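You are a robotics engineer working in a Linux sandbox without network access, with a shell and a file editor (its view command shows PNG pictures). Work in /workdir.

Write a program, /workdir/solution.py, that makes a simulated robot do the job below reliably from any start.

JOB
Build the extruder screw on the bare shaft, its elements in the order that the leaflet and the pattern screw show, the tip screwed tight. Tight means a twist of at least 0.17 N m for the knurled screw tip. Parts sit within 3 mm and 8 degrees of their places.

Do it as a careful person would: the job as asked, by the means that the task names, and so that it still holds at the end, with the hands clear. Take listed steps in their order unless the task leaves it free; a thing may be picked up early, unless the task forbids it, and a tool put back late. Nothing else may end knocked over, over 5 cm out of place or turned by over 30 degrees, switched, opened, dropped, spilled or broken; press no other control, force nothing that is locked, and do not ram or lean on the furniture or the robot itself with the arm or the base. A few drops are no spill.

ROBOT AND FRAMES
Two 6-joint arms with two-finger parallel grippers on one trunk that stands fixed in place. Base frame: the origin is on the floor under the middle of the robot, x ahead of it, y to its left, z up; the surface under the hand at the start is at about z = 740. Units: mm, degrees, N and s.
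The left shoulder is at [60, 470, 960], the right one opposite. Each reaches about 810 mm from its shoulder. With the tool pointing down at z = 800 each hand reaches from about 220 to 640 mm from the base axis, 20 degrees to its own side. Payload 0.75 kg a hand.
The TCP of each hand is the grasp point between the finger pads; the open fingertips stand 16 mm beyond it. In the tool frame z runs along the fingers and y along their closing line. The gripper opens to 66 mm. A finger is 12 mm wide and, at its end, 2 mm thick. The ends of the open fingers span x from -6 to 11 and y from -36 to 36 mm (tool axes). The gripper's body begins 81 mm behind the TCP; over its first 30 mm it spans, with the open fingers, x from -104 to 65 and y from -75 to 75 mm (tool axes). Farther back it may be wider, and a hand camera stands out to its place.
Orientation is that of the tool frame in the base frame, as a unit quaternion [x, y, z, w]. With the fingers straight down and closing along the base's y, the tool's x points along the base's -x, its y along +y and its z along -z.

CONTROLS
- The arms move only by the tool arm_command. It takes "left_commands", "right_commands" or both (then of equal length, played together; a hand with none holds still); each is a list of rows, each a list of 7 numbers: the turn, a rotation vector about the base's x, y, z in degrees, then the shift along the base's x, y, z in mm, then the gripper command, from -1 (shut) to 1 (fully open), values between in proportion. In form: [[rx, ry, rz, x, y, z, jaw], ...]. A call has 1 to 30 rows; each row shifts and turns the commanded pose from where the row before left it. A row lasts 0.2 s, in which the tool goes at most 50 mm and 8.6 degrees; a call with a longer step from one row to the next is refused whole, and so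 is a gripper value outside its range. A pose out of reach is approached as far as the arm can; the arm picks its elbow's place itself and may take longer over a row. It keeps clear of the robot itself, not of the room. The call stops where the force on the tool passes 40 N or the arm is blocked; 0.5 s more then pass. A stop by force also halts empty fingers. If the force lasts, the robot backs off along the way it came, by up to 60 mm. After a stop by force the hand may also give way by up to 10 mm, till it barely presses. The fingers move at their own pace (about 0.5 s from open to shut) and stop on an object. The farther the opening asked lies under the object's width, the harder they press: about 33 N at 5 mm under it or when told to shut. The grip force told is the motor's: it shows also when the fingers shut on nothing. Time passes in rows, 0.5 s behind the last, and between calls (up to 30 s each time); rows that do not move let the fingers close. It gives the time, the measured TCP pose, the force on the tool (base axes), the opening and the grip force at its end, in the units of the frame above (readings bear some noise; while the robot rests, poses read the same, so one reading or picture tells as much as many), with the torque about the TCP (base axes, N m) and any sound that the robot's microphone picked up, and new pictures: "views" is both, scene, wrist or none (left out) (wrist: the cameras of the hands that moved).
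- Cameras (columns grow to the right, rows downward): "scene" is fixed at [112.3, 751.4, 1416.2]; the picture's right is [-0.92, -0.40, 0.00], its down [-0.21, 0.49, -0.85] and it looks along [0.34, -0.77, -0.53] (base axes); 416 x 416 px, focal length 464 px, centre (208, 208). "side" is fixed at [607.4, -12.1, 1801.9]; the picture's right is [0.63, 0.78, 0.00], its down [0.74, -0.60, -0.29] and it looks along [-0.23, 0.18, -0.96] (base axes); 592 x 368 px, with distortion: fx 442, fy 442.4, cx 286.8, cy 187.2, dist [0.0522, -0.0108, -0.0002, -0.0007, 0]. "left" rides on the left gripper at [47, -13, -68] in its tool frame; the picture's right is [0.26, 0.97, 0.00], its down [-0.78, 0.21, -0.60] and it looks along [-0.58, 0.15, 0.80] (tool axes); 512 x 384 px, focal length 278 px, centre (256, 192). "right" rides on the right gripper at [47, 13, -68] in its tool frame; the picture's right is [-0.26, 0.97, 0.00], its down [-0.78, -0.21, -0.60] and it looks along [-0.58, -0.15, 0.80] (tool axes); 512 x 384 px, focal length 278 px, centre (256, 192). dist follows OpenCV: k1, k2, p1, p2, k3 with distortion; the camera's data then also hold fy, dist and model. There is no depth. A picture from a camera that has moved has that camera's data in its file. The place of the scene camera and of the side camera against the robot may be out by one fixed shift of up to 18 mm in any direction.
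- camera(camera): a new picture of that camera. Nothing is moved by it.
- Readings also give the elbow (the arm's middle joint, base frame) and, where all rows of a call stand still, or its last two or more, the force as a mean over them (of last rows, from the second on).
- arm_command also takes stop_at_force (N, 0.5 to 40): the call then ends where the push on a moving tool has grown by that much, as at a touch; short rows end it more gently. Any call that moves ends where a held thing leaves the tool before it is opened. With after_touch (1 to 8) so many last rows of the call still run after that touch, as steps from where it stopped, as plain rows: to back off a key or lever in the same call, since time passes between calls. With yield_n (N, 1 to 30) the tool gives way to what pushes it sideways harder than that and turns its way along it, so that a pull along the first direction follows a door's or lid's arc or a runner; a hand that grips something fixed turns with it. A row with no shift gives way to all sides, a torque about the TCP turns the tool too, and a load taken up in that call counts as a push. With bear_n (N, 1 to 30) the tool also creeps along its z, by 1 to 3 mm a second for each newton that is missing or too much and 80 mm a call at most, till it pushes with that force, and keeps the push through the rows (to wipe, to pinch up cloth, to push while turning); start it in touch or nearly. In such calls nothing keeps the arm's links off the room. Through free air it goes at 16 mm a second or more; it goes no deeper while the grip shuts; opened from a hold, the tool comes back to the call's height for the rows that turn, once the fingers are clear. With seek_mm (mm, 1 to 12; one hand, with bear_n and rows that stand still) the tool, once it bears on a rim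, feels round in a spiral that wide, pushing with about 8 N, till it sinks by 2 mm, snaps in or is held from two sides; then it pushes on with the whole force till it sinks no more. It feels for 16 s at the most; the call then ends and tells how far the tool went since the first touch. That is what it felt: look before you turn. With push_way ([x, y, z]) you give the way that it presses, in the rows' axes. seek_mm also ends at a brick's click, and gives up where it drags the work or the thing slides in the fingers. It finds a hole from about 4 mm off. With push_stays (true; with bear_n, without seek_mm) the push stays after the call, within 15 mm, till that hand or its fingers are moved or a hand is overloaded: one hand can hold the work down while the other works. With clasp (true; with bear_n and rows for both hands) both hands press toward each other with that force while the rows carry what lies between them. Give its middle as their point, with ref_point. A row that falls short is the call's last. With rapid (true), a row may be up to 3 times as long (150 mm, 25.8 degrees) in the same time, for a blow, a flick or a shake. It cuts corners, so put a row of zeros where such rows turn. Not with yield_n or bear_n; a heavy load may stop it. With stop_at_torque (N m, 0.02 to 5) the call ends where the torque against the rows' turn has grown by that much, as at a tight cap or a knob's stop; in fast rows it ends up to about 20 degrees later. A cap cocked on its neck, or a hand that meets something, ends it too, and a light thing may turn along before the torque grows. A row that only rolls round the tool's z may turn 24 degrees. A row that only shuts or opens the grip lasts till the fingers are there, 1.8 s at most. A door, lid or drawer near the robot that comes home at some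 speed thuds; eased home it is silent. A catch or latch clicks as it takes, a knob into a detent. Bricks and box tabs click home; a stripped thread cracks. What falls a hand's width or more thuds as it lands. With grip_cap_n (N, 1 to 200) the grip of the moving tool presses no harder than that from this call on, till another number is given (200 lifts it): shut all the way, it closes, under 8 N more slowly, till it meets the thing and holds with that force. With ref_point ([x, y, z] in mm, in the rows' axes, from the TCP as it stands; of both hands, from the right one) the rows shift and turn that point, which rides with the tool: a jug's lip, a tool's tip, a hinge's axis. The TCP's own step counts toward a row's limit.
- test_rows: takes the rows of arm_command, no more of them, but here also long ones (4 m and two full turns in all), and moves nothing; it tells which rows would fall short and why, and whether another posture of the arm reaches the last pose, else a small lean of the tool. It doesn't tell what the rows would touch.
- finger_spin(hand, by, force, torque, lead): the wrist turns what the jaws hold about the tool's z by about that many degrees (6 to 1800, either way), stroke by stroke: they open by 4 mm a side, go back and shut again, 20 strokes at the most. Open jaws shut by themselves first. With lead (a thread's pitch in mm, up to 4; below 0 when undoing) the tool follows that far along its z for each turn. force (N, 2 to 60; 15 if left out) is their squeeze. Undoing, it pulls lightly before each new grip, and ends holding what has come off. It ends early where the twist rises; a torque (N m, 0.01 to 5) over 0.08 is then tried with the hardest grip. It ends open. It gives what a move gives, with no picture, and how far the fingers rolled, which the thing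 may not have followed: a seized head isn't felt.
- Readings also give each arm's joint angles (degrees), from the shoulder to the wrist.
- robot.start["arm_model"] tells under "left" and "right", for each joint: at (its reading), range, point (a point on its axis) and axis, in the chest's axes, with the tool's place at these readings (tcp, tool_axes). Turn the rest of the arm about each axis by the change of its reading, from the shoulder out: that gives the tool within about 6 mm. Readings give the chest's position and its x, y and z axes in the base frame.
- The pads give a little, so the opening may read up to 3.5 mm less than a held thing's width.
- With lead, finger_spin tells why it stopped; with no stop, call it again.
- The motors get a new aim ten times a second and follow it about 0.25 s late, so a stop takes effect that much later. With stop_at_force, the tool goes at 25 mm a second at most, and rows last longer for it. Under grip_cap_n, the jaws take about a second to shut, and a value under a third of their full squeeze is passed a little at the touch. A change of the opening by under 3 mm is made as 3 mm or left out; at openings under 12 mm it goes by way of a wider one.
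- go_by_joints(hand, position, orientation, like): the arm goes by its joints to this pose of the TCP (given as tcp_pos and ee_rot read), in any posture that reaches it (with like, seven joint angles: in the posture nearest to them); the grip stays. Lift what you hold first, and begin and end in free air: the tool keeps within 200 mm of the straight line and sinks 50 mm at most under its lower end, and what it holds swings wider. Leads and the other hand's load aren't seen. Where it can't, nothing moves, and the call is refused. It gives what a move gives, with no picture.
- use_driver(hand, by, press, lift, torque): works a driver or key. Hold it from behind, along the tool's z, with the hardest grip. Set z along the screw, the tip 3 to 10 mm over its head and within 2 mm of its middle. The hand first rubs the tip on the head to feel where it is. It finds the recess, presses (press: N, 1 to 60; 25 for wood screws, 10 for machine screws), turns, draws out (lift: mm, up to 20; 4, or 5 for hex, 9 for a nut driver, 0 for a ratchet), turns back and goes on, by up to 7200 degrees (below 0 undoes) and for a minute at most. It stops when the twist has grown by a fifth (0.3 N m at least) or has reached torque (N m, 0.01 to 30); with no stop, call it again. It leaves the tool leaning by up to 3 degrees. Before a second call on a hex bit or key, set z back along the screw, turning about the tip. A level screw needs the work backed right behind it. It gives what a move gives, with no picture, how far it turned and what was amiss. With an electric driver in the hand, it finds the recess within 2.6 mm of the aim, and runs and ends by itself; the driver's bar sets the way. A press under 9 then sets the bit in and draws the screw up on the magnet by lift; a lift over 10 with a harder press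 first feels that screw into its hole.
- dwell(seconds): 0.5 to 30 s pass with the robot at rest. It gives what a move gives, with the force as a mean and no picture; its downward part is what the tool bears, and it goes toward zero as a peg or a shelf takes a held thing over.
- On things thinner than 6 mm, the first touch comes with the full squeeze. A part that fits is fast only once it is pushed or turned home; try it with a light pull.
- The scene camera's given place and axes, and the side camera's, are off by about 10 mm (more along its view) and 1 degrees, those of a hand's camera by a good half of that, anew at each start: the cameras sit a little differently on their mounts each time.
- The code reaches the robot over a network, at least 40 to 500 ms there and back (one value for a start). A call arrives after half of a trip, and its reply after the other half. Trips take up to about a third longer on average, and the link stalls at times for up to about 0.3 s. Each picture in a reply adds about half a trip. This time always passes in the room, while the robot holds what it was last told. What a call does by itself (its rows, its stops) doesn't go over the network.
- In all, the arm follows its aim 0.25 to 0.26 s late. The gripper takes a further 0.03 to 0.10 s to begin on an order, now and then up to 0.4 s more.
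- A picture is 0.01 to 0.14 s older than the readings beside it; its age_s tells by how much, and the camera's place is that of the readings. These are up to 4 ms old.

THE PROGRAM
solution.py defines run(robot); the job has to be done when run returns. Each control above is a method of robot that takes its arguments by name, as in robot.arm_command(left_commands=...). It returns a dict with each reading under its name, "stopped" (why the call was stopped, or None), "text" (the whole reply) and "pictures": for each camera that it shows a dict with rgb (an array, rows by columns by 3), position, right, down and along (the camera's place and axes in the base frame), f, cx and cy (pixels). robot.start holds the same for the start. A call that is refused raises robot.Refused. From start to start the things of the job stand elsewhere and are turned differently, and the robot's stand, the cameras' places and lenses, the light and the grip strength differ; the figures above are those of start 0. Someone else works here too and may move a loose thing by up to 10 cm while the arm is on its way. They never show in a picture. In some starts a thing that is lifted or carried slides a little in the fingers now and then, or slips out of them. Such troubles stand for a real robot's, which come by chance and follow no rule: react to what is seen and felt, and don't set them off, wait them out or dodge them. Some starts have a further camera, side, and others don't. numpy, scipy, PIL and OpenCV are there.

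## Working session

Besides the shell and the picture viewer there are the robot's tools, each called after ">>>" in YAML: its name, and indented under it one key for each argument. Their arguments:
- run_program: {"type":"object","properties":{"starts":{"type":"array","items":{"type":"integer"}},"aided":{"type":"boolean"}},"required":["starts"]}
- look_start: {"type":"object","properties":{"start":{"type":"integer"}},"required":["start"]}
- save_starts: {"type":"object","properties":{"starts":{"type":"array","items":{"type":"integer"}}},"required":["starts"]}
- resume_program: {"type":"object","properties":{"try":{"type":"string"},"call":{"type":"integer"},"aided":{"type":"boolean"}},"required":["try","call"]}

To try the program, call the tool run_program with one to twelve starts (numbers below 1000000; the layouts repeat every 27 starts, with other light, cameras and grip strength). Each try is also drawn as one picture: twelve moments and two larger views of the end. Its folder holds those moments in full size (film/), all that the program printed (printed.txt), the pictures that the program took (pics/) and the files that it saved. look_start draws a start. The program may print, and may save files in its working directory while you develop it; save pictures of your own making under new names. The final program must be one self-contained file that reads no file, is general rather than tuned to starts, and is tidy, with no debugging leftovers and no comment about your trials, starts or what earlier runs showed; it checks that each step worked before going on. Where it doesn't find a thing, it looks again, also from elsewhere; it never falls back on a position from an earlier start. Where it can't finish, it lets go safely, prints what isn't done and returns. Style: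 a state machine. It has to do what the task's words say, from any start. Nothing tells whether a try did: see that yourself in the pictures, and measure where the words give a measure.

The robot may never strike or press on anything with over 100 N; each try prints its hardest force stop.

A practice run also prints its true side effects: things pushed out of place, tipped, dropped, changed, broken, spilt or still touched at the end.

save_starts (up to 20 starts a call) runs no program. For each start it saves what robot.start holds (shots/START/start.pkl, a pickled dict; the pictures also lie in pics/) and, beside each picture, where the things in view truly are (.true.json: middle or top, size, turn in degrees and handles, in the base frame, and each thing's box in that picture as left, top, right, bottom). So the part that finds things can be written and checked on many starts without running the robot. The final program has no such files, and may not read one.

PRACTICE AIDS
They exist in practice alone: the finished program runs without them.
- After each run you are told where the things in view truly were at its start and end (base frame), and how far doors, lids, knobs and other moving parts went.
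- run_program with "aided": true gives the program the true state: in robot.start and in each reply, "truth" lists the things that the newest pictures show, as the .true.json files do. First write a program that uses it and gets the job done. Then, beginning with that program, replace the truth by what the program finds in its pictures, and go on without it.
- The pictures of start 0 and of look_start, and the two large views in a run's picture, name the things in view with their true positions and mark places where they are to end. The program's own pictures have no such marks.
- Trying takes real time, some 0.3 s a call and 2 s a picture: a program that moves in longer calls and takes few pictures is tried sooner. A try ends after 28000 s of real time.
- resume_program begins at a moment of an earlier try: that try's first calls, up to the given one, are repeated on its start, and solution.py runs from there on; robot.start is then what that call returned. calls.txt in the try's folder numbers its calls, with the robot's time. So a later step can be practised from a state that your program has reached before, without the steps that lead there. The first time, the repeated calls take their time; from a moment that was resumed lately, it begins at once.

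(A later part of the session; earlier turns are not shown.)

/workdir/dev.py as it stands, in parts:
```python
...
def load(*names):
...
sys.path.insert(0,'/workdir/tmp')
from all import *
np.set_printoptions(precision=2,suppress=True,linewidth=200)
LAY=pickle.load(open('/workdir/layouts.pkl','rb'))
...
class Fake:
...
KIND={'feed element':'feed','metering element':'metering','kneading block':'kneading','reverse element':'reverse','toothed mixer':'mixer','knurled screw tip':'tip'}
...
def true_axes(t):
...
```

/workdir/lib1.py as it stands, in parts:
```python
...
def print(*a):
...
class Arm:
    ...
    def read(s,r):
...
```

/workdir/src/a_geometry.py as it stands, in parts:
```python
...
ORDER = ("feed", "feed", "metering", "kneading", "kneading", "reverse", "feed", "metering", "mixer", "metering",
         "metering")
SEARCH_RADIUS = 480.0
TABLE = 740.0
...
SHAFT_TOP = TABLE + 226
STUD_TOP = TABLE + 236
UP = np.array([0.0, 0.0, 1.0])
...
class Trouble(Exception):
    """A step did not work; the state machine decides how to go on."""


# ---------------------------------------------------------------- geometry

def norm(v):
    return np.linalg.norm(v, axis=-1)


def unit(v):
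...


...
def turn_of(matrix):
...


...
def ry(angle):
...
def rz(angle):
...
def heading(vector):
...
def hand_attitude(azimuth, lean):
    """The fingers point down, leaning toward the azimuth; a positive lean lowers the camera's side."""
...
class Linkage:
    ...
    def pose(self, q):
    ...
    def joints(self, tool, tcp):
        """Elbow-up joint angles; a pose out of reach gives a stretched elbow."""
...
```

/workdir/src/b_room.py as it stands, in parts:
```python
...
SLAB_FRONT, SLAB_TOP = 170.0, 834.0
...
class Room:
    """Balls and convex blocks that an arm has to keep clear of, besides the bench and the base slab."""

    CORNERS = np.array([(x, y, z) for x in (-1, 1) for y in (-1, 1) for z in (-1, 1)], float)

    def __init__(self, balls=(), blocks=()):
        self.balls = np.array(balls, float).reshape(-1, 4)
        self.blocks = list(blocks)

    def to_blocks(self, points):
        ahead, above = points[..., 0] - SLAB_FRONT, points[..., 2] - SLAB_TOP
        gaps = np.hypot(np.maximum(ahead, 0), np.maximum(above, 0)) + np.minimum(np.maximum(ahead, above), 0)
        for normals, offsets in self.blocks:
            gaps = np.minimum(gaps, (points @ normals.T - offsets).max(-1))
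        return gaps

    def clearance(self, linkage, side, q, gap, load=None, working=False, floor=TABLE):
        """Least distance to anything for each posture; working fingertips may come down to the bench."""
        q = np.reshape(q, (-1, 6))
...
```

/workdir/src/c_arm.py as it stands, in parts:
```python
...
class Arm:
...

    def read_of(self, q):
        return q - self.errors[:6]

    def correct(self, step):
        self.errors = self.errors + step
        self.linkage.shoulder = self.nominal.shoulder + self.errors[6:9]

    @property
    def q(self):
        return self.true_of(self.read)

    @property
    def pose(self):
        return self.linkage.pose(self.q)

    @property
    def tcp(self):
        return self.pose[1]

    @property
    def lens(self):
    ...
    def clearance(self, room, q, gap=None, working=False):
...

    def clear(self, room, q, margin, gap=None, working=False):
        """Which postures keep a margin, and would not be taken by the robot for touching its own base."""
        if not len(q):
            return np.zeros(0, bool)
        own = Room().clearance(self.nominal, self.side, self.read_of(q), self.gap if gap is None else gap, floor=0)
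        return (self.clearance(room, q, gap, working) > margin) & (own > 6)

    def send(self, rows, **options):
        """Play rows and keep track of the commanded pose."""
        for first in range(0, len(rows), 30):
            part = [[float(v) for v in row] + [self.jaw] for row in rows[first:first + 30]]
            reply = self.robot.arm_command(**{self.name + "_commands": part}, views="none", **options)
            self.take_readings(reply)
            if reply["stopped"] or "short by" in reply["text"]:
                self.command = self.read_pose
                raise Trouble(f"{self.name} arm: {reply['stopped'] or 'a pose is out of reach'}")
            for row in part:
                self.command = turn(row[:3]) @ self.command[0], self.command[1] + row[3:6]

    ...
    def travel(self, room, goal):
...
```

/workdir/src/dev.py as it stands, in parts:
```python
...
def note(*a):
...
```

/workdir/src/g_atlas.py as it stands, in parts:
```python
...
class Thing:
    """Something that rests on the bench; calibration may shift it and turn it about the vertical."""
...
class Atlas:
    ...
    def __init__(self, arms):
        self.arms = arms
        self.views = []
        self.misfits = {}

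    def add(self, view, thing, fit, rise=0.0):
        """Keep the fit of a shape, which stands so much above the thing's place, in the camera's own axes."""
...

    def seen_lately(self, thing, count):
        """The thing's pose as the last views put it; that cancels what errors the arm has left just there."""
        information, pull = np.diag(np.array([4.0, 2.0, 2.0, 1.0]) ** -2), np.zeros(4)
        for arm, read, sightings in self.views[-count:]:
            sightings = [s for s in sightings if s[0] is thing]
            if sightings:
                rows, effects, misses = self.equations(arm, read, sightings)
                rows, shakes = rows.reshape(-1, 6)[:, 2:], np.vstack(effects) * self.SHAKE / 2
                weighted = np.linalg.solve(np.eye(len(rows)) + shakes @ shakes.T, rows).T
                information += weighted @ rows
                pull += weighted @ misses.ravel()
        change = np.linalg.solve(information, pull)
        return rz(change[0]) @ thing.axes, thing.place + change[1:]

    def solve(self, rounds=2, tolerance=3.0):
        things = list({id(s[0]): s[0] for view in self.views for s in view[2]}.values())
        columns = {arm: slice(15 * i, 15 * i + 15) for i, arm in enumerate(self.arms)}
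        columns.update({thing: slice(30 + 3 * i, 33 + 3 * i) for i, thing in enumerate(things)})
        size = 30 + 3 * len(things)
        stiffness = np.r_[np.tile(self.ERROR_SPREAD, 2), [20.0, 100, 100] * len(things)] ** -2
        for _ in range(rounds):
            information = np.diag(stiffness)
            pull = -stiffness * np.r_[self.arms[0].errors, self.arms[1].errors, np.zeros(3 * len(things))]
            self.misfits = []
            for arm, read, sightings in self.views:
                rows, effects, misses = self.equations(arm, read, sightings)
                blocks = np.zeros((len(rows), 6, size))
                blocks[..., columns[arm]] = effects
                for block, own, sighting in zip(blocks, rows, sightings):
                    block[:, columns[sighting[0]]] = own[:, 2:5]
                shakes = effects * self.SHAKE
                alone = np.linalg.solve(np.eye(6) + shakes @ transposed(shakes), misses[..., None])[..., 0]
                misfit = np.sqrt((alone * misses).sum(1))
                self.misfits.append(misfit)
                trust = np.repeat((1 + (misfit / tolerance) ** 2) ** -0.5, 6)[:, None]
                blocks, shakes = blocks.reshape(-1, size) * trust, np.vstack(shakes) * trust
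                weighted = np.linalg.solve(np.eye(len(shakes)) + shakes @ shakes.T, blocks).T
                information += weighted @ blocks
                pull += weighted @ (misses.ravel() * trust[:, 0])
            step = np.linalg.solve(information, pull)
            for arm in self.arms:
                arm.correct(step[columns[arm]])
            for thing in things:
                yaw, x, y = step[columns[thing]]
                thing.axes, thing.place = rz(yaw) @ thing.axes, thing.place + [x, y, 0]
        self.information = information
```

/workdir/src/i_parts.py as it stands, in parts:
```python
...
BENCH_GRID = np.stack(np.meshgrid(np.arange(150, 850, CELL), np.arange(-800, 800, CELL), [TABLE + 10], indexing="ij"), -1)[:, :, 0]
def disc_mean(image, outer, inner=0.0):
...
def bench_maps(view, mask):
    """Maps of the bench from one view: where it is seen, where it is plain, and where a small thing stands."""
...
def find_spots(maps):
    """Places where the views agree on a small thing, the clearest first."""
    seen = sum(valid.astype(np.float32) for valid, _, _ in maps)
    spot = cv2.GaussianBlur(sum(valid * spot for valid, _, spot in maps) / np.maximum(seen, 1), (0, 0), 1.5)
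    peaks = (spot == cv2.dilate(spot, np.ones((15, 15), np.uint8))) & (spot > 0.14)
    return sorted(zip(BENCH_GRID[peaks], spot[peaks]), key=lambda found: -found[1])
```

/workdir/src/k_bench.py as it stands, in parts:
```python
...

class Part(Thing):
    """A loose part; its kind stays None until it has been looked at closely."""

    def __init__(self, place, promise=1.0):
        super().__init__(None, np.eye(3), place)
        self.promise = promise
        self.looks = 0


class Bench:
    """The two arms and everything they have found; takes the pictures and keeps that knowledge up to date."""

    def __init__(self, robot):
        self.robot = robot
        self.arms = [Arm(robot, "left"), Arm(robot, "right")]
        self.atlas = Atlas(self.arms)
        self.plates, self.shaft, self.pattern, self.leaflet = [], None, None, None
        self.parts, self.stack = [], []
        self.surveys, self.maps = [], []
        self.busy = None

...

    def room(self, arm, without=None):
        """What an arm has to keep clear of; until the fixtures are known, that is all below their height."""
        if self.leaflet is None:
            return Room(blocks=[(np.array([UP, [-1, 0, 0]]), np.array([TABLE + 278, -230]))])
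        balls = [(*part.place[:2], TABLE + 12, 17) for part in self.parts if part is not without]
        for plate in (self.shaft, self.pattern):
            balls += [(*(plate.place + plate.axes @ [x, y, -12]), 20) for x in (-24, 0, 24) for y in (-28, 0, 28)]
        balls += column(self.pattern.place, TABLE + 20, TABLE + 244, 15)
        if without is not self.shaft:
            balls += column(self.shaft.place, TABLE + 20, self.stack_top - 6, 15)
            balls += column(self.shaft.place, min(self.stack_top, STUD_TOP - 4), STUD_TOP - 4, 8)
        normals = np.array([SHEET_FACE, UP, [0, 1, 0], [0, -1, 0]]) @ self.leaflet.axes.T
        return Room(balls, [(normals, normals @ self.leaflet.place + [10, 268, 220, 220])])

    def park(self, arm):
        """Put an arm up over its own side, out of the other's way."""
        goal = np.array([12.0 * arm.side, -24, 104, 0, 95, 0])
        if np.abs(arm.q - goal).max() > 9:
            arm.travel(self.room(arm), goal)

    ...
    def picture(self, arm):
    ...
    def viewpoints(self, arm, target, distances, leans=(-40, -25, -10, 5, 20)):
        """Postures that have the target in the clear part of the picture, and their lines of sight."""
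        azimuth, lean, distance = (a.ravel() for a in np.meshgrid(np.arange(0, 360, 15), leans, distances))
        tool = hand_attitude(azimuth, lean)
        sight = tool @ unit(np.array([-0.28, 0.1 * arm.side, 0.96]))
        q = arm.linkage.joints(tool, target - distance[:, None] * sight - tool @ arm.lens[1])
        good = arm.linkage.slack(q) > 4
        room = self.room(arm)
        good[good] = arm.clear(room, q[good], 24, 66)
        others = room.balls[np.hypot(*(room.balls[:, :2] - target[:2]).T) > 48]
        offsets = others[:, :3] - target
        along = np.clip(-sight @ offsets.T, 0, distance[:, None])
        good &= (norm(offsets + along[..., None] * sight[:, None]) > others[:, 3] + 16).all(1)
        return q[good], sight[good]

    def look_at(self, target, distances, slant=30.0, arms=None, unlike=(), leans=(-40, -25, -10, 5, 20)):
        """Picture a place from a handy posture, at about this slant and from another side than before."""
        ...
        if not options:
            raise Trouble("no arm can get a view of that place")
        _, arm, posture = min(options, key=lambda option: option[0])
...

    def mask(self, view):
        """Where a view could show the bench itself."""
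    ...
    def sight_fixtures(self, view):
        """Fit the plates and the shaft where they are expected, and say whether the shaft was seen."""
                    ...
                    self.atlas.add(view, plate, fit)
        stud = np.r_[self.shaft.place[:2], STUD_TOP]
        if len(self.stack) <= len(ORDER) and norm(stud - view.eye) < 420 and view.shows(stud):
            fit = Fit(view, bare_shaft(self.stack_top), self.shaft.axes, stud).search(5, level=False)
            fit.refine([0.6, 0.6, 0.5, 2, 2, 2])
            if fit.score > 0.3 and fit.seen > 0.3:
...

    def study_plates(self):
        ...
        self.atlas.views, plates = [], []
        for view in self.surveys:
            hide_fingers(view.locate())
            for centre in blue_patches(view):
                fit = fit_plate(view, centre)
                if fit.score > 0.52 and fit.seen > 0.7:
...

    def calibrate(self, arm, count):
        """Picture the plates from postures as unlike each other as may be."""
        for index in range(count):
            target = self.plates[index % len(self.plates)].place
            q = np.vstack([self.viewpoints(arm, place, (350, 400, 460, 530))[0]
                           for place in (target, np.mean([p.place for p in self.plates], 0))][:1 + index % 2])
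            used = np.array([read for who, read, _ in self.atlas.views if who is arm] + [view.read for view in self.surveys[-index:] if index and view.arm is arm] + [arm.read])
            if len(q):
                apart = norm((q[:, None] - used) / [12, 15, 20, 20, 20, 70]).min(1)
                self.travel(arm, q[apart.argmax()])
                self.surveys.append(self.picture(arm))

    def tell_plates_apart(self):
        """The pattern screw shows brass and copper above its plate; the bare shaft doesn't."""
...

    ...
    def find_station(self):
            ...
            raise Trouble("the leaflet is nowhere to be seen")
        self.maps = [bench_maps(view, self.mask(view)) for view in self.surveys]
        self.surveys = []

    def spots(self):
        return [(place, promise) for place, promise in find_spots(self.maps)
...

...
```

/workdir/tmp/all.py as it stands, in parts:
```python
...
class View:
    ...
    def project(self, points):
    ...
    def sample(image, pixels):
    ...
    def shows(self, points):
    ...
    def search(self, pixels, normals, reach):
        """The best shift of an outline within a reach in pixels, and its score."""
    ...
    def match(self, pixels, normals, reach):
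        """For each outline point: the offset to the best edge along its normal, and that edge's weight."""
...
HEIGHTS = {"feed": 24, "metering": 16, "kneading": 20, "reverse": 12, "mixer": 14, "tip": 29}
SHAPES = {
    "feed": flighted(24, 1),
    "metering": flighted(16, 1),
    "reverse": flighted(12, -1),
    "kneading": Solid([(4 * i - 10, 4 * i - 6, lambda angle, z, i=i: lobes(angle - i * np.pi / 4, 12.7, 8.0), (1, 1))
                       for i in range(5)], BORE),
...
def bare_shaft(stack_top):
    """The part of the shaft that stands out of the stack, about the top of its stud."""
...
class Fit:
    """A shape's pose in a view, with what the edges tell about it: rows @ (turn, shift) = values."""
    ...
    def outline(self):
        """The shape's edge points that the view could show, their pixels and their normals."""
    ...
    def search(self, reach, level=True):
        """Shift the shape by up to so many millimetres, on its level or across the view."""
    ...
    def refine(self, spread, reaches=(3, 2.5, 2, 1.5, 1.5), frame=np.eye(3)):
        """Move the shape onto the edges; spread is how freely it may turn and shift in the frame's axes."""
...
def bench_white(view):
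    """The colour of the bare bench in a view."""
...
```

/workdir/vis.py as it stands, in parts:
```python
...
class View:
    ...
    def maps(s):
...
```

View /workdir/tmp/m.png

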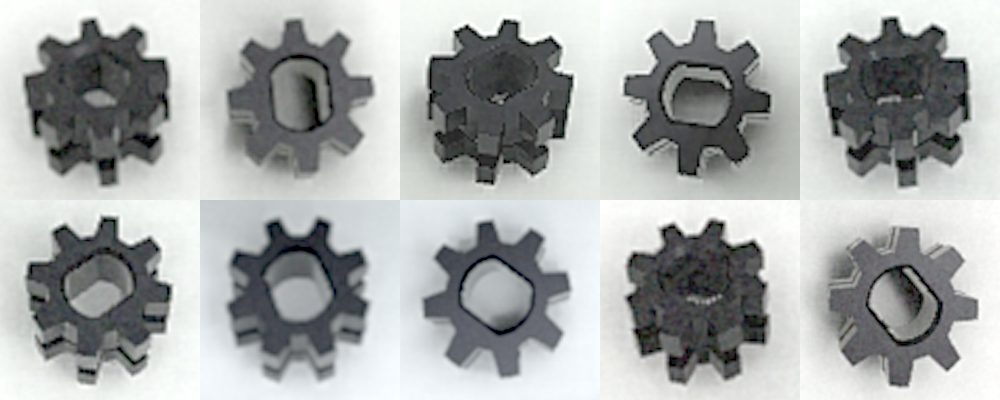

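```bash
cd /workdir
cat >> dev.py <<'E'
STATIONS={0:(390,100),1:(390,190),2:(490,50),3:(390,50),4:(390,-50),5:(440,100),6:(490,0),7:(490,0),8:(390,-50),9:(390,-50),10:(417.7,-133.9,-45),11:(390,0),12:(340,0),13:(440,100),14:(465,-50),15:(440,0),16:(390,0),17:(390,-50),18:(490,50),19:(490,0),20:(390,100),21:(390,50),22:(390,-200),23:(440,170),24:(440,0),25:(490,0),26:(390,-100)}
E
python - <<'E'
s=open('src/b_room.py').read()
s=s.replace('''    """Balls and convex blocks that an arm has to keep clear of, besides the bench and the base slab."""''','''    """Balls and convex blocks that an arm has to keep clear of, besides the bench and the base slab.

    Farther than SEARCH_RADIUS from the middle nothing has been looked at, so the hand stays high there.
    """''')
s=s.replace('''    def __init__(self, balls=(), blocks=()):
        self.balls = np.array(balls, float).reshape(-1, 4)
        self.blocks = list(blocks)
''','''    def __init__(self, balls=(), blocks=(), middle=None):
        self.balls = np.array(balls, float).reshape(-1, 4)
        self.blocks, self.middle = list(blocks), middle
''')
s=s.replace('''            gaps = np.minimum(gaps, (points @ normals.T - offsets).max(-1))
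''','''            gaps = np.minimum(gaps, (points @ normals.T - offsets).max(-1))
        if self.middle is not None:
            inside = SEARCH_RADIUS + 60 - norm(points[..., :2] - self.middle[:2])
            gaps = np.minimum(gaps, np.maximum(inside, points[..., 2] - TABLE - 165))
''')
open('src/b_room.py','w').write(s)

s=open('src/c_arm.py').read()
a=s.index("    def clear(self"); b=s.index("    def send(")
s=s[:a]+'''    def leeway(self, room, q, gap, working=False):
        """The clearance, or nil for postures that the robot would take for touching its own base."""
        if not len(q):
            return np.zeros(0)
        own = Room().clearance(self.nominal, self.side, self.read_of(q), gap, floor=0)
        return self.clearance(room, q, gap, working) * (own > 6)

'''+s[b:]
open('src/c_arm.py','w').write(s)

s=open('src/g_atlas.py').read()
s=s.replace('''    def seen_lately(self, thing, count):
        """The thing's pose as the last views put it; that cancels what errors the arm has left just there."""
        information, pull = np.diag(np.array([4.0, 2.0, 2.0, 1.0]) ** -2), np.zeros(4)
''','''    def seen_lately(self, thing, count):
        """The thing's pose as the last views put it; that cancels what errors the arm has left just there."""
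        information, pull = np.diag(np.array([1.0, 1.0, 1.0, 0.8]) ** -2), np.zeros(4)
''')
s=s.replace("        self.misfits = {}\n","").replace("            self.misfits = []\n","").replace("                self.misfits.append(misfit)\n","").replace("        self.information = information\n","")
open('src/g_atlas.py','w').write(s)

s=open('src/i_parts.py').read()
s+='''

def lies(axes):
    return abs(axes[2, 2]) < 0.5


def yaw_of(axes):
    """Which way a standing part's bore is long, or which way a lying part's axis points."""
    return heading(axes[:, 2 if lies(axes) else 0])


def resting_place(kind, axes, place):
    return np.r_[place[:2], TABLE + (12.3 if lies(axes) else HEIGHTS[kind] / 2)]


def resting_axes(kind, lying):
    period = {"tip": 1, "mixer": 45}.get(kind, 180)
    if not lying:
        return [rz(yaw) for yaw in range(0, period, 9)]
    return [rz(yaw) @ ry(90) @ rz(roll) for yaw in range(0, 360 if kind == "tip" else 180, 12)
            for roll in range(0, period, period // 6 + 8)]


def fit_part(view, kind, attitudes, place, reach):
    """The best fit of a part that rests on the bench near a place, in about one of these attitudes."""
    fits = sorted((Fit(view, SHAPES[kind], axes, resting_place(kind, axes, place)).search(reach)
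                   for axes in attitudes), key=lambda fit: -fit.score)
    return max((fit.refine([8 if lies(fit.axes) else 0.5, 0.5, 5, 2, 2, 1.5], frame=rz(yaw_of(fit.axes)))
                for fit in fits[:4]), key=lambda fit: fit.score * (fit.seen > 0.6))


def kinds_of_colour(colour):
    """Brass and copper stand out from the grey kinds; the colour is relative to the bench's."""
    red, green, blue = np.asarray(colour) + 0.01
    if red < 1.6 * blue:
        return "feed", "metering", "mixer", "tip"
    return ("reverse",) if red > 1.62 * green else ("kneading",)


def likeness(fit, kind):
    """How well a fitted shape's edges and the colour inside them go with a kind."""
    view = fit.view
    inside = np.vstack([skin.reshape(-1, 3) for skin, _ in fit.shape.skins])[::7] * 0.7 @ fit.axes.T + fit.place
    colour = np.median(view.sample(view.rgb, view.project(inside)), axis=0) / bench_white(view)
    return fit.score * (fit.seen > 0.6) - 0.15 * (kind not in kinds_of_colour(colour))


def identify(view, place):
    """Likeness and fit of each kind and posture near a place; elements are tried on their sides last."""
    found = {}
    for cases in ([(kind, False) for kind in SHAPES] + [("tip", True)], [(kind, True) for kind in set(ORDER)]):
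        for kind, lying in cases:
            fit = fit_part(view, kind, resting_axes(kind, lying), place, 22)
            found[kind, lying] = likeness(fit, kind), fit
        if max(value for value, _ in found.values()) > 0.55:
            break
    return found


def bore_scores(view, axes, place):
    """The mixer's teeth repeat every 45 degrees: how well its bore's edges go with each of the four turns."""
    scores = []
    for yaw in (0, 45, 90, 135):
        points, pixels, normals = Fit(view, SHAPES["mixer"], axes @ rz(yaw), place).outline()
        near = norm(((points - place) @ axes)[:, :2]) < 7.2
        offset, weight = view.match(pixels[near], normals[near], 1.5)
        scores.append((weight * np.exp(-offset ** 2)).sum() / max(near.sum(), 1))
    return np.array(scores)
'''
open('src/i_parts.py','w').write(s)

s=open('src/k_bench.py').read()
a=s.index("class Part"); b=s.index("class Bench")
s=s[:a]+s[b:]
s=s.replace('''        self.parts, self.stack = [], []
        self.surveys, self.maps = [], []
''','''        self.parts, self.spots, self.stack = [], [], []
        self.surveys, self.maps = [], []
        self.plain = np.zeros(BENCH_GRID.shape[:2])
''')
s=s.replace('''    def room(self, arm, without=None):
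        """What an arm has to keep clear of;''','''    @property
    def stud(self):
        return np.r_[self.shaft.place[:2], STUD_TOP]

    def room(self, without=None):
        """What the arms have to keep clear of;''')
s=s.replace("self.room(arm)","self.room()")
s=s.replace('''        for plate in (self.shaft, self.pattern):
            balls +=''','''        balls += [(*place[:2], TABLE + 12, 17) for place in self.spots]
        for plate in (self.shaft, self.pattern):
            balls +=''')
s=s.replace("[10, 268, 220, 220])])","[10, 268, 220, 220])], self.shaft.place)")
s=s.replace("arm.clear(room, q[good], 24, 66)","arm.leeway(room, q[good], 66) > 24")
s=s.replace('''        stud = np.r_[self.shaft.place[:2], STUD_TOP]
        if len(self.stack) <= len(ORDER) and norm(stud - view.eye) < 420 and view.shows(stud):
            fit = Fit(view, bare_shaft(self.stack_top), self.shaft.axes, stud).search(5, level=False)
''','''        if "tip" not in self.stack and norm(self.stud - view.eye) < 420 and view.shows(self.stud):
            fit = Fit(view, bare_shaft(self.stack_top), self.shaft.axes, self.stud).search(4, level=False)
''')
a=s.index("    def calibrate(self"); b=s.index("    def tell_plates_apart")
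s=s[:a]+'''    def calibrate(self, arm, count):
        """Picture the plates from postures as unlike each other as may be."""
        places = [plate.place for plate in self.plates]
        for index in range(count):
            targets = places[:1] if index % 2 == 0 else [places[-1], np.mean(places, axis=0)]
            q = np.vstack([self.viewpoints(arm, target, (350, 400, 460, 530))[0] for target in targets])
            used = np.array([arm.read] + [view.read for view in self.surveys if view.arm is arm])
            if len(q):
                self.travel(arm, q[norm((q[:, None] - used) / [12, 15, 20, 20, 20, 70]).min(1).argmax()])
                self.surveys.append(self.picture(arm))

'''+s[b:]
s=s.replace('''        self.maps = [bench_maps(view, self.mask(view)) for view in self.surveys]
        self.surveys = []
''','''        for view in self.surveys:
            self.chart(view)
        self.surveys = []
''')
a=s.index("    def spots(self)")
s=s[:a]+'''    def chart(self, view):
        valid, plain, spot = bench_maps(view, self.mask(view))
        self.maps.append((valid, spot))
        self.plain += valid * np.where(plain, 1, -1)

    def unknown_spots(self, least):
        """Places where the maps show a small thing that is no known part."""
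        known = [part.place for part in self.parts]
        return [place for place, promise in find_spots(self.maps)
                if promise > least and norm(place - self.shaft.place) < SEARCH_RADIUS
                and all(norm(place - other) > 24 for other in known)]

    def cover(self, centre, radius, times, wanted):
        """Picture the bench round a place until it is all seen so many times, or enough new spots are."""
        cells = BENCH_GRID[::12, ::12]
        missing = (norm(cells - centre) < radius) * times - sum(valid[::12, ::12] for valid, _ in self.maps)
        missing = np.maximum(missing, 0) * (cells[..., 0] > SLAB_FRONT + 15)
        missing[((cells - self.leaflet.place) @ self.leaflet.axes)[..., 0] > -15] = 0
        for plate in self.plates:
            missing[norm(cells - plate.place) < 65] = 0
        for _ in range(14):
            if missing.sum() < 6 or (self.maps and len(self.unknown_spots(0.36)) >= wanted):
                break
            crowd = cv2.GaussianBlur(missing.astype(np.float32), (0, 0), 3.5) * (missing > 0)
            target = cells[np.unravel_index(crowd.argmax(), crowd.shape)]
            missing[norm(cells - target) < 50] -= 1
            try:
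                view = self.look_at(target, (340, 420, 500), 12)
            except NoView:
                missing[norm(cells - target) < 90] = 0
                continue
            self.sight_fixtures(view)
            self.chart(view)
            missing = np.maximum(missing - self.maps[-1][0][::12, ::12], 0)

    def inspect(self, place):
        """Look closely at a place, from a second side if in doubt, and enter the part that is there."""
        sights, looks = [], []
        for _ in range(3):
            view = self.look_at(place, (150, 190, 240), 35, unlike=sights)
            sights.append(unit(place - view.eye))
            self.sight_fixtures(view)
            looks.append(identify(view, place))
            means = {case: np.mean([look[case][0] for look in looks if case in look]) for case in looks[-1]}
            second, best = sorted(means, key=means.get)[-2:]
            fit = looks[-1][best][1]
            note("inspect", place, best, round(means[best], 2), second, round(means[second], 2), fit.place)
            if means[best] < 0.28:
                return
            if means[best] > 0.45 - 0.04 * len(sights) and means[best] - means[second] > 0.1 - 0.03 * len(sights):
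                break
        else:
            return
        axes = rz(yaw_of(fit.axes))
        if lies(fit.axes):
            axes = axes @ ry(90) @ rz(heading((axes @ ry(90)).T @ fit.axes[:, 0]))
        part = Thing(best[0], axes, resting_place(best[0], axes, fit.place))
        self.parts = [other for other in self.parts if norm(other.place - part.place) > 20] + [part]
        if best == ("mixer", False):
            fit = self.find_bore(part, fit)
        self.atlas.add(fit.view, part, fit)
        self.atlas.solve(1)

    def find_bore(self, mixer, fit):
        """Look into the mixer's bore from above until it is plain which way it is long."""
        scores, sights = bore_scores(fit.view, fit.axes, fit.place), []
        for _ in range(3):
            view = self.look_at(mixer.place, (120, 150, 190), 5, unlike=sights, leans=(-35, -25, -15, 0))
            sights.append(unit(mixer.place - view.eye))
            again = fit_part(view, "mixer", [mixer.axes], mixer.place, 8)
            if again.score > 0.35:
                fit = again
                scores += bore_scores(view, fit.axes, fit.place)
            note("bore", scores)
            if np.diff(np.sort(scores))[-1] > 0.15:
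                break
        mixer.axes = mixer.axes @ rz(45 * scores.argmax())
        return Fit(fit.view, fit.shape, fit.axes @ rz(45 * scores.argmax()), fit.place).refine([0.5, 0.5, 2, 1, 1, 1])

    def sight_part(self, view, part):
        """Fit a part where it is expected, and say whether it is still there."""
        fit = fit_part(view, part.kind, [part.axes], part.place, 5)
        note("sight", part.kind, round(fit.score, 2), round(fit.seen, 2), fit.place - part.place, turn_of(fit.axes @ part.axes.T))
        if fit.score < 0.33 or norm((fit.place - part.place)[:2]) > 6:
            return False
        self.atlas.add(view, part, fit)
        self.atlas.solve(1)
        return True

    def free_places(self, part):
        """Plain places of the bench for setting a part down: near it, and where both arms reach well."""
        cells = BENCH_GRID[::5, ::5][disc_mean(self.plain > 0, 28)[::5, ::5] > 0.97]
        room = self.room(part)
        apart = norm(cells[:, None, :2] - room.balls[:, :2]) - room.balls[:, 3]
        cells = cells[(apart.min(1) > 38) & (room.to_blocks(cells) > 60)]
        places = [part.place]
        from_shoulders = np.max([norm(cells - arm.linkage.shoulder) for arm in self.arms], axis=0)
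        for cost, count in ((norm(cells - part.place), 5), (from_shoulders, 15)):
            for cell in cells[np.argsort(cost)]:
                if len(places) < count and norm(cell - places).min() > 40:
                    places.append(cell)
        return places
'''
s=s.replace('raise Trouble("no arm can get a view of that place")','raise NoView("no arm can get a view of that place")')
open('src/k_bench.py','w').write(s)
s=open('src/i_parts.py').read()
s=s.replace("for valid, _, _ in maps","for valid, _ in maps").replace("for valid, _, spot in maps","for valid, spot in maps")
open('src/i_parts.py','w').write(s)
s=open('src/a_geometry.py').read()
s=s.replace('''decides how to go on."""
''','''decides how to go on."""


class NoView(Trouble):
    """No hand camera can be brought to see a place."""
''')
open('src/a_geometry.py','w').write(s)
E
cat > src/m_plan.py <<'E'


# ---------------------------------------------------------------- choosing arm and grasp

LEANS = [-45, -35, -25, -15, 0, 15, 25, 35, 45, 55]
AZIMUTHS = np.arange(0, 360, 10)
PAD = np.array([1.0, 0, 9])
OPEN_GAP = 44
LET_GO_LEVEL = SHAFT_TOP - 26
SCREWING_LEVEL = SHAFT_TOP + 12.5
# Grasps of a lying part with the palm over its nose: lean and azimuth from the nose, then the lean that stands it up.
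RIGHTING = ((-35, 0, 55), (45, 180, -45))


def way_in(tool):
    """The hand comes to a grasp halfway between straight down and along its fingers."""
    return unit(tool[..., 2] - UP)


def pad_rise(tool):
    """How high the pads' middle has to be over a level for the fingertips to stay 3 mm above it."""
    return 3 + 7 * np.abs(tool[..., 2, 2:]) + 6.5 * np.abs(tool[..., 2, :1])


def over(tool, xy, level):
    """The TCP that has the pads round an upright axis and the fingertips just above a level."""
    return np.r_[xy[:2], level] + pad_rise(tool) * UP - tool @ PAD


def beside_stud(tool, stud):
    """The TCP from which the camera sees the stud next to a held part."""
    along, across = tool @ [-0.53, 0, 0.85], tool @ [0.85, 0, 0.53]
    deeper = np.maximum(24 + 30 * across[..., 2:], 0) / np.maximum(-along[..., 2:], 0.1)
    return stud - 30 * across - deeper * along - tool @ PAD


def strain(arm, room, tools, stages):
    """How awkward each attitude is at some places of the TCP; infinite where it can't be held."""
    q = np.array([arm.linkage.joints(tools, tcp) for tcp in stages])
    slack = arm.linkage.slack(q).min(0)
    good = slack > 2
    leeway = np.min([arm.leeway(room, stage[good], OPEN_GAP, working=True) for stage in q], axis=0)
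    cost = np.full(slack.shape, np.inf)
    cost[good] = np.where(leeway > 3, 8 / slack[good] + 8 / np.maximum(leeway, 3), np.inf)
    return cost + 3 * (1 + tools[..., 2, 2])


def attitudes(yaw):
    return hand_attitude(yaw + AZIMUTHS[None], np.array(LEANS)[:, None])


def least(costs):
    return costs.min(), np.unravel_index(costs.argmin(), costs.shape)


class Move:
    """One arm takes a part and brings it, with the hand in a given attitude, to the shaft or to a place."""

    def __init__(self, cost, arm, part, grasp, attitude, place=None):
        self.cost, self.arm, self.part, self.attitude, self.place = cost, arm, part, attitude, place
        self.lean, self.azimuth = LEANS[grasp[0]], AZIMUTHS[grasp[1]]

    def grasp(self, axes, place):
        """The tool's pose for the part in this pose."""
        tool = hand_attitude(yaw_of(axes) + self.azimuth, self.lean)
        height = HEIGHTS[self.part.kind]
        if not lies(axes):
            return tool, over(tool, place, place[2] - height / 2)
        palm_side = 1 if self.part.kind == "tip" else np.clip(-1.8 * tool[:, 2] @ axes[:, 2], -1, 1)
        return tool, place + palm_side * (12.5 - height / 2) * axes[:, 2] - tool @ PAD


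class Planner:
    """Rates grasps, as tables by lean and by azimuth from the part's yaw, and picks the easiest next move."""

    RELAY = 5.0

    def __init__(self, bench):
        self.bench = bench
        self.bore_yaw = heading(bench.shaft.axes[:, 1])
        self.at_shaft = {arm: self.shaft_strain(arm) for arm in bench.arms}

    def shaft_strain(self, arm):
        tools, stud = attitudes(self.bore_yaw), self.bench.stud
        stages = [beside_stud(tools, stud) + 10 * UP, over(tools, stud, STUD_TOP + 10), over(tools, stud, LET_GO_LEVEL)]
        return strain(arm, self.bench.room(self.bench.shaft), tools, stages)

    def bench_strain(self, arm, part, place, yaw):
        tools = attitudes(yaw)
        tcp = over(tools, place, TABLE)
        return strain(arm, self.bench.room(part), tools, [tcp, tcp - 55 * way_in(tools), tcp + 40 * UP])

    def grasp_strain(self, arm, part):
        costs = self.bench_strain(arm, part, part.place, yaw_of(part.axes))
        if lies(part.axes):
            costs[:, AZIMUTHS % 180 != 0] = np.inf
        return costs + 0.5 * (arm is not self.bench.busy)

    @staticmethod
    def righting_grasps(kind):
        return [((LEANS.index(lean), (azimuth + flip) % 360 // 10), upright) for lean, azimuth, upright in RIGHTING
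                for flip in ((0,) if kind == "tip" else (0, 180))]

    def threading(self, arm, kind, lying):
        """For each grasp, the least strain at the shaft and the hand's attitude for it."""
        costs, tools = self.at_shaft[arm], attitudes(self.bore_yaw)
        rows, columns = np.indices(costs.shape)
        if kind == "tip":
            columns = costs.argmin(1)[rows]
        else:
            columns = np.where(costs <= np.roll(costs, 18, 1), columns, (columns + 18) % 36)
        costs, tools = costs[rows, columns], tools[rows, columns]
        if not lying:
            return costs, tools
        laid, laid_tools = np.full(costs.shape, np.inf), tools.copy()
        for grasp, upright in self.righting_grasps(kind) if kind == "tip" else ():
            laid[grasp], laid_tools[grasp] = costs[LEANS.index(upright), 0], tools[LEANS.index(upright), 0]
        return laid, laid_tools

    def onward(self, tables, kind, lying):
        """For each yaw of a part at a place with these tables, the least strain from there on."""
        best = np.full(36, np.inf)
        for arm, table in tables.items():
            costs = self.threading(arm, kind, lying)[0]
            for grasp, _ in self.righting_grasps(kind) if lying else ():
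                costs[grasp] = min(costs[grasp], 2 * self.RELAY)
            best = np.minimum(best, [(np.roll(table, -yaw, 1) + costs).min() for yaw in range(36)])
        return best

    def relays(self, part, grasps):
        """Moves that set a part down elsewhere, turned, or stood up."""
        lying, tools = lies(part.axes), attitudes(0)
        for place in self.bench.free_places(part):
            tables = {arm: self.bench_strain(arm, part, place, 0) for arm in self.bench.arms}
            onward = self.onward(tables, part.kind, lying) + self.RELAY
            standing = self.onward(tables, part.kind, False).clip(0, 2 * self.RELAY).mean() + self.RELAY
            for arm, table in tables.items():
                cost, (yaw, *grasp) = least(np.array([grasps[arm] + np.roll(table, -yaw, 1) + onward[yaw]
                                                      for yaw in range(36)]))
                yield Move(cost, arm, part, grasp, tools[grasp[0], (grasp[1] + yaw) % 36], place)
                for grasp, upright in self.righting_grasps(part.kind) if lying else ():
                    row = LEANS.index(upright - 10 * np.sign(upright))
                    cost = grasps[arm][grasp] + table[row].min() + standing
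                    yield Move(cost, arm, part, grasp, tools[row, table[row].argmin()], place)

    def next_move(self, parts):
        """The easiest move that gets one of these parts on the shaft, or nearer to that."""
        moves, grasps = [], {}
        for part in parts:
            grasps[part] = {arm: self.grasp_strain(arm, part) for arm in self.bench.arms}
            for arm, table in grasps[part].items():
                costs, tools = self.threading(arm, part.kind, lies(part.axes))
                cost, grasp = least(table + costs)
                moves.append(Move(cost, arm, part, grasp, tools[grasp]))
        if min(move.cost for move in moves) > 2 * self.RELAY:
            moves += [move for part in parts for move in self.relays(part, grasps[part])]
        move = min(moves, key=lambda move: move.cost)
        if move.cost == np.inf:
            raise Trouble(f"no way to bring the {move.part.kind} to the shaft")
        return move

    def strokes(self):
        """The arm, the lean and the range of azimuths for the longest easy stroke round the tip."""
        options, stud = [], self.bench.stud
        tools, room = attitudes(0), self.bench.room(self.bench.shaft)
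        tcp = np.r_[stud[:2], SCREWING_LEVEL] - tools @ PAD
        for arm in self.bench.arms:
            costs = strain(arm, room, tools, [tcp, tcp - 40 * way_in(tools)])
            for lean in (35, 45, 55):
                for steps in range(3, 10):
                    worst = np.max([np.roll(costs[LEANS.index(lean)], step) for step in range(steps + 1)], axis=0)
                    options.append((worst.min() - 0.5 * steps + abs(lean - 45) / 10, arm, lean,
                                    AZIMUTHS[worst.argmin()], 10 * steps))
        cost, *stroke = min(options, key=lambda option: option[0])
        if cost == np.inf:
            raise Trouble("no arm can turn the tip")
        return stroke
E
sed -i "s#^from all import \*#import builtins; builtins.note=print\nfrom all import *#" dev.py
cat >> dev.py <<'E'
def fake_bench(L,rng=None):
    st=pickle.load(open(f'/workdir/shots/{L}/start.pkl','rb')); B=Bench(Fake(st)); x,y,yaw=(*STATIONS[L],0)[:3]; R=rz(yaw)
    B.shaft=Thing('plate',R,[x,y,750]); B.pattern=Thing('plate',R,B.shaft.place+R@[180,-140,0]); B.leaflet=Thing('leaflet',R,B.shaft.place+R@[255,130,-10]); B.plates=[B.shaft,B.pattern]
    B.parts=[Thing(KIND[t['name']],true_axes(t),t['centre']) for t in LAY[L] if t['name'] in KIND]
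    B.plain=((BENCH_GRID[...,0]>min(p.place[0] for p in B.parts)-20)&(norm(BENCH_GRID-B.shaft.place)<400)).astype(float)
    return B
E
cat > tmp/k.py <<'E'
from dev import *
for L in range(27):
    t0=time.time(); B=fake_bench(L); P=Planner(B); out=[]
    for kind in ORDER+('tip',):
        for n in range(4):
            try: m=P.next_move([p for p in B.parts if p.kind==kind])
            except Trouble as e: out.append('FAIL'); B.parts.remove([p for p in B.parts if p.kind==kind][0]); break
            B.busy=m.arm; B.parts.remove(m.part); out.append(f"{m.arm.name[0]}{m.lean}:{m.cost:.0f}"+('' if m.place is None else '>'))
            if m.place is None: break
            tool,_=m.grasp(m.part.axes,m.part.place); ax=m.attitude@tool.T@m.part.axes
            if not lies(ax): ax=rz(yaw_of(ax))
            B.parts.append(Thing(kind,ax,resting_place(kind,ax,m.place)))
        B.stack.append(kind)
    s=P.strokes()
    print(L,STATIONS[L],' '.join(out),'|',s[0].name[0],*s[1:],f'{time.time()-t0:.0f}s')
E
time ./py tmp/k.py
```

```text
0 (390, 100) l0:2 l0:1 l0:1 l0:1 l0:1 l-25:2 l15:2 l0:1 l15:1 l15:1 l-25:3 r0:10> r-35:3 | r 45 100 80 2s
1 (390, 190) l0:1 l25:2 l0:1 l0:1 l0:1 l15:1 l45:5 l-15:1 l0:1 l-15:1 l-15:1 l45:3 | l 45 300 80 1s
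2 (490, 50) l35:4 r45:4 l25:2 r45:4 r45:3 l-25:3 FAIL l-25:2 r45:5 l25:2 r45:4 l25:11> l-35:3 | l 45 0 90 2s
3 (390, 50) l-15:2 l15:2 l-15:1 l15:1 l-25:2 l-15:1 r-25:3 l-15:2 l15:2 l15:1 r-25:3 r0:9> r-35:3 | r 45 100 90 2s
4 (390, -50) r-15:2 r-15:1 r-25:2 r15:1 r15:2 l-25:3 r-15:2 l-25:2 r15:2 l-25:2 l-25:2 FAIL | l 45 340 90 3s
5 (440, 100) l-15:2 l-25:5 l-15:1 l15:1 l15:2 l15:1 l45:7 l15:1 l15:1 l-15:1 l-15:1 r-35:4 | l 45 0 90 1s
6 (490, 0) r35:3 r-35:3 l-35:3 l-35:3 r35:3 l-35:3 r-35:4 l35:3 r35:3 l35:3 r45:13> r35:2 r-35:3 | l 45 0 90 2s
7 (490, 0) l35:3 l-35:3 l35:3 l35:2 r-35:3 r-35:4 r-35:3 r-35:2 r-35:3 l35:3 l35:4 l0:9> l-35:3 | r 45 90 90 2s
8 (390, -50) r-15:2 r-15:1 r-15:1 r15:1 l-25:2 FAIL r15:2 r-15:1 r-15:1 r15:1 l-35:3 FAIL | l 45 340 90 4s
9 (390, -50) r15:2 r15:1 r-15:1 r-15:1 l-25:2 r-25:3 l-25:3 l-25:2 r15:2 r-15:2 r-15:2 l45:4 | l 45 340 90 1s
10 (417.7, -133.9, -45) r15:2 r0:1 r-15:1 r15:1 r15:2 r0:1 r-15:1 r-15:1 r0:1 r35:3 r25:3 r0:9> r-35:3 | r 35 50 90 2s
11 (390, 0) r-15:2 r-15:2 r-15:1 r-15:1 l-15:2 l25:3 l-15:1 l-15:1 r-15:2 r25:2 r25:2 l15:11> l-35:3 | r 45 80 90 2s
12 (340, 0) r-15:2 r-15:2 l15:2 l-15:1 r-15:2 l-15:2 l-15:1 l-15:1 l-15:2 l-15:1 r15:3 l15:11> l-35:3 | r 45 70 90 3s
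13 (440, 100) l-15:3 r45:5 l-15:2 l-15:1 l0:1 l25:2 r-25:10> l-15:2 l-15:1 l35:3 l15:1 l25:2 l15:11> l-35:3 | l 45 0 90 3s
14 (465, -50) r-15:2 r35:3 r-15:2 r-15:1 FAIL l-35:3 l45:4 r25:2 r-15:2 l-35:4 l45:4 r-35:4 | r 45 70 90 2s
15 (440, 0) r-25:2 r-25:2 r-25:2 r-25:2 l-25:2 l-25:2 l-25:2 l-25:2 l-25:2 l25:2 l35:6 FAIL | l 45 0 90 2s
16 (390, 0) r-15:2 r-15:2 r-15:1 l-15:2 l25:2 l-15:2 l-15:2 l-15:1 l-15:2 l-15:1 l-15:2 r-35:4 | l 45 0 90 1s
17 (390, -50) r-15:2 r-15:2 r15:1 r-15:1 l35:4 r15:2 l-25:3 r-15:2 l-25:3 l-25:2 r0:2 r-35:3 | l 45 340 90 2s
18 (490, 50) l25:3 l25:2 l-25:2 l25:2 l25:2 l-25:2 r45:4 l-25:2 l-25:2 l-25:2 l-35:4 r-35:4 | l 45 0 90 1s
19 (490, 0) r-35:3 r-35:3 l-35:3 l-35:2 r-35:3 l35:3 l-35:3 l35:3 r-35:3 r-35:3 r45:7 r-35:3 | r 45 90 90 1s
20 (390, 100) l0:1 l25:2 l15:1 l15:1 l-25:3 l0:1 l35:3 l0:1 l0:1 l15:2 r-35:3 l0:10> l-35:3 | r 45 100 80 3s
21 (390, 50) l15:2 l-15:1 l-15:1 l-15:1 r-25:3 l-15:2 l-15:1 l-15:1 l15:2 l25:3 r35:3 r25:11> r-35:3 | r 45 100 90 3s
22 (390, -200) r0:1 r-15:1 r0:1 r-15:1 r15:1 r0:1 l0:8> r0:2 r15:1 r15:1 r15:1 r-35:3 r15:9> r45:3 | r 45 140 90 3s
23 (440, 170) l15:2 l-15:1 l0:1 l0:1 FAIL l15:2 l15:1 l-15:1 l35:3 l15:1 l-15:2 l15:10> l45:3 | l 35 0 90 3s
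24 (440, 0) r-25:2 r-25:2 l-25:2 l-25:2 r-25:2 l-25:3 l-25:3 l-25:2 r-25:3 l-25:2 r45:7 r0:9> r-35:3 | l 45 0 90 2s
25 (490, 0) l35:3 r-35:3 r35:2 r-35:2 l35:4 l35:2 r-35:3 r35:3 r-35:3 l-35:4 r35:5 r-35:3 | l 45 0 90 1s
26 (390, -100) r0:1 r15:1 r0:1 r25:2 r25:2 l-35:3 r25:3 r-15:2 r0:1 r25:3 l-35:4 r0:10> r-35:3 | l 45 340 80 2s
real	0m56.048s
user	0m55.283s
sys	0m0.371s
```

```bash
cd /workdir && cat > tmp/k.py <<'E'
from dev import *
for L in (2,4,8,14,15,23):
    B=fake_bench(L); P=Planner(B); B.stack=list(ORDER)
    for part in list(B.parts):
        keep=B.parts; 
        if part.kind=='tip': B.parts=[part]
        g={a:P.grasp_strain(a,part) for a in B.arms}; n=[np.isfinite(t).sum() for t in g.values()]
        if sum(n)<(2 if part.kind=='tip' else 25):
            print(L,part.kind,part.place,round(yaw_of(part.axes)),'rel shaft',(part.place-B.shaft.place)[:2],'rel pattern',(part.place-B.pattern.place)[:2],n)
            for a in B.arms:
                tools=attitudes(yaw_of(part.axes)); tcp=over(tools,part.place,TABLE); q=np.array([a.linkage.joints(tools,t) for t in (tcp,tcp-55*way_in(tools),tcp+40*UP)]); sl=a.linkage.slack(q).min(0)
                if part.kind=='tip':
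                    for col in (0,18): print('   ',a.name,col,sl[:,col].round(),a.leeway(B.room(part),q[0][:,col],44,True).round())
                else: print('   ',a.name,(sl>2).sum(),np.sort(a.leeway(B.room(part),q[0][sl>2],44,True))[-5:])
        B.parts=keep
E
time ./py tmp/k.py
```

```text
2 feed [572.  26. 752.] 159 rel shaft [ 82. -24.] rel pattern [-98. 116.] [np.int64(0), np.int64(0)]
    left 21 [-21.01 -18.74 -18.51 -15.32 -13.18]
    right 0 []
4 metering [201. -53. 748.] -52 rel shaft [-189.   -3.] rel pattern [-369.  137.] [np.int64(8), np.int64(13)]
    left 192 [10.69 11.02 11.89 12.59 15.78]
    right 274 [11.02 11.89 12.64 14.37 15.78]
4 tip [ 518. -200.  752.] -42 rel shaft [ 128. -150.] rel pattern [-52. -10.] [np.int64(0), np.int64(0)]
    left 0 [-17. -17. -17. -17. -17. -17. -17. -17. -19. -21.] [-15. -19. -23. -28. -37. -44. -49. -48. -44. -37.]
    left 18 [-19. -17. -17. -17. -17. -17. -17. -17. -17. -22.] [-43. -47. -49. -44. -37. -28. -24. -19. -15. -12.]
    right 0 [-11.  -1.   5.  10.  14.  16.  16.  15.  12.   8.] [-23. -23. -26. -27. -17. -10.  -8.  -7.  -7. -23.]
    right 18 [ 12.  14.  16.  16.  15.  10.   6.  -1. -10. -22.] [-17.  -7.  -8. -10. -11. -27. -26. -23. -23. -18.]
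8 reverse [417. -12. 746.] 83 rel shaft [27. 38.] rel pattern [-153.  178.] [np.int64(0), np.int64(0)]
    left 101 [-4.37 -3.83 -2.71 -1.58 -1.58]
    right 151 [-17.58 -17.43 -15.85 -15.17 -14.87]
8 tip [327. -36. 752.] -131 rel shaft [-63.  14.] rel pattern [-243.  154.] [np.int64(0), np.int64(0)]
    left 0 [-19. -17. -17.  -3.   5.   9.  10.   9.   7.   3.] [ -0.  -2.  -2.  -5.  -6. -28. -27. -19. -10. -13.]
    left 18 [  6.   9.  10.   9.   5.  -3. -17. -17. -19. -21.] [-11. -12. -27. -28. -13.  -5.  -2.  -2.  -6. -11.]
    right 0 [-46.  -7.   3.  -0.  -5.  -6. -17. -17. -19. -22.] [ -3.  -3.  -4.  -5.  -6. -28. -27. -25. -19. -13.]
    right 18 [-19. -17. -17.   7.  18.  19.   3.  -7. -45. -55.] [-25. -25. -27. -28. -13.  -5.  -4.  -3.  -3.  -3.]
14 kneading [541. -40. 750.] 108 rel shaft [76. 10.] rel pattern [-104.  150.] [np.int64(0), np.int64(0)]
    left 4 [-21.62 -18.82 -13.92 -10.96]
    right 50 [-3.96 -3.81 -3.23 -1.42 -0.04]
15 metering [522.  10. 748.] 85 rel shaft [82. 10.] rel pattern [-98. 150.] [np.int64(2), np.int64(0)]
    left 40 [1.19 1.23 2.74 4.24 4.75]
    right 25 [-12.5   -8.07  -7.73  -3.62  -3.28]
15 tip [ 553. -102.  752.] -109 rel shaft [ 113. -102.] rel pattern [-67.  38.] [np.int64(0), np.int64(0)]
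    left 0 [-18. -17. -17. -17. -17. -17. -17. -17. -19. -21.] [-22. -21. -30. -42. -42. -22. -25. -16.  -9.  -5.]
    left 18 [-19. -17. -17. -17. -17. -17. -17. -17. -18. -20.] [ -9. -15. -24. -23. -40. -43. -31. -21. -15. -14.]
    right 0 [ 13.  12.  10.   5. -17. -17. -17. -17. -18. -20.] [ -3.  -2. -12. -17. -12.   5.   5.   6.   6.   6.]
    right 18 [-18. -17. -17. -17. -17.   5.  10.  12.  13.  11.] [  3.   6.   5.   5. -11. -17. -17.  -6.  -3.  -3.]
23 kneading [625.  89. 750.] -175 rel shaft [185. -81.] rel pattern [ 5. 59.] [np.int64(0), np.int64(0)]
    left 15 [-14.39 -12.14  -4.61  -4.61  -3.47]
    right 0 []
23 reverse [606. 205. 746.] 80 rel shaft [166.  35.] rel pattern [-14. 175.] [np.int64(23), np.int64(0)]
    left 93 [12.14 13.07 16.95 18.19 21.73]
    right 0 []
23 metering [405. 230. 748.] 92 rel shaft [-35.  60.] rel pattern [-215.  200.] [np.int64(17), np.int64(0)]
    left 276 [11.17 11.86 13.32 13.51 13.54]
    right 0 []
real	0m5.325s
user	0m5.145s
sys	0m0.075s
```

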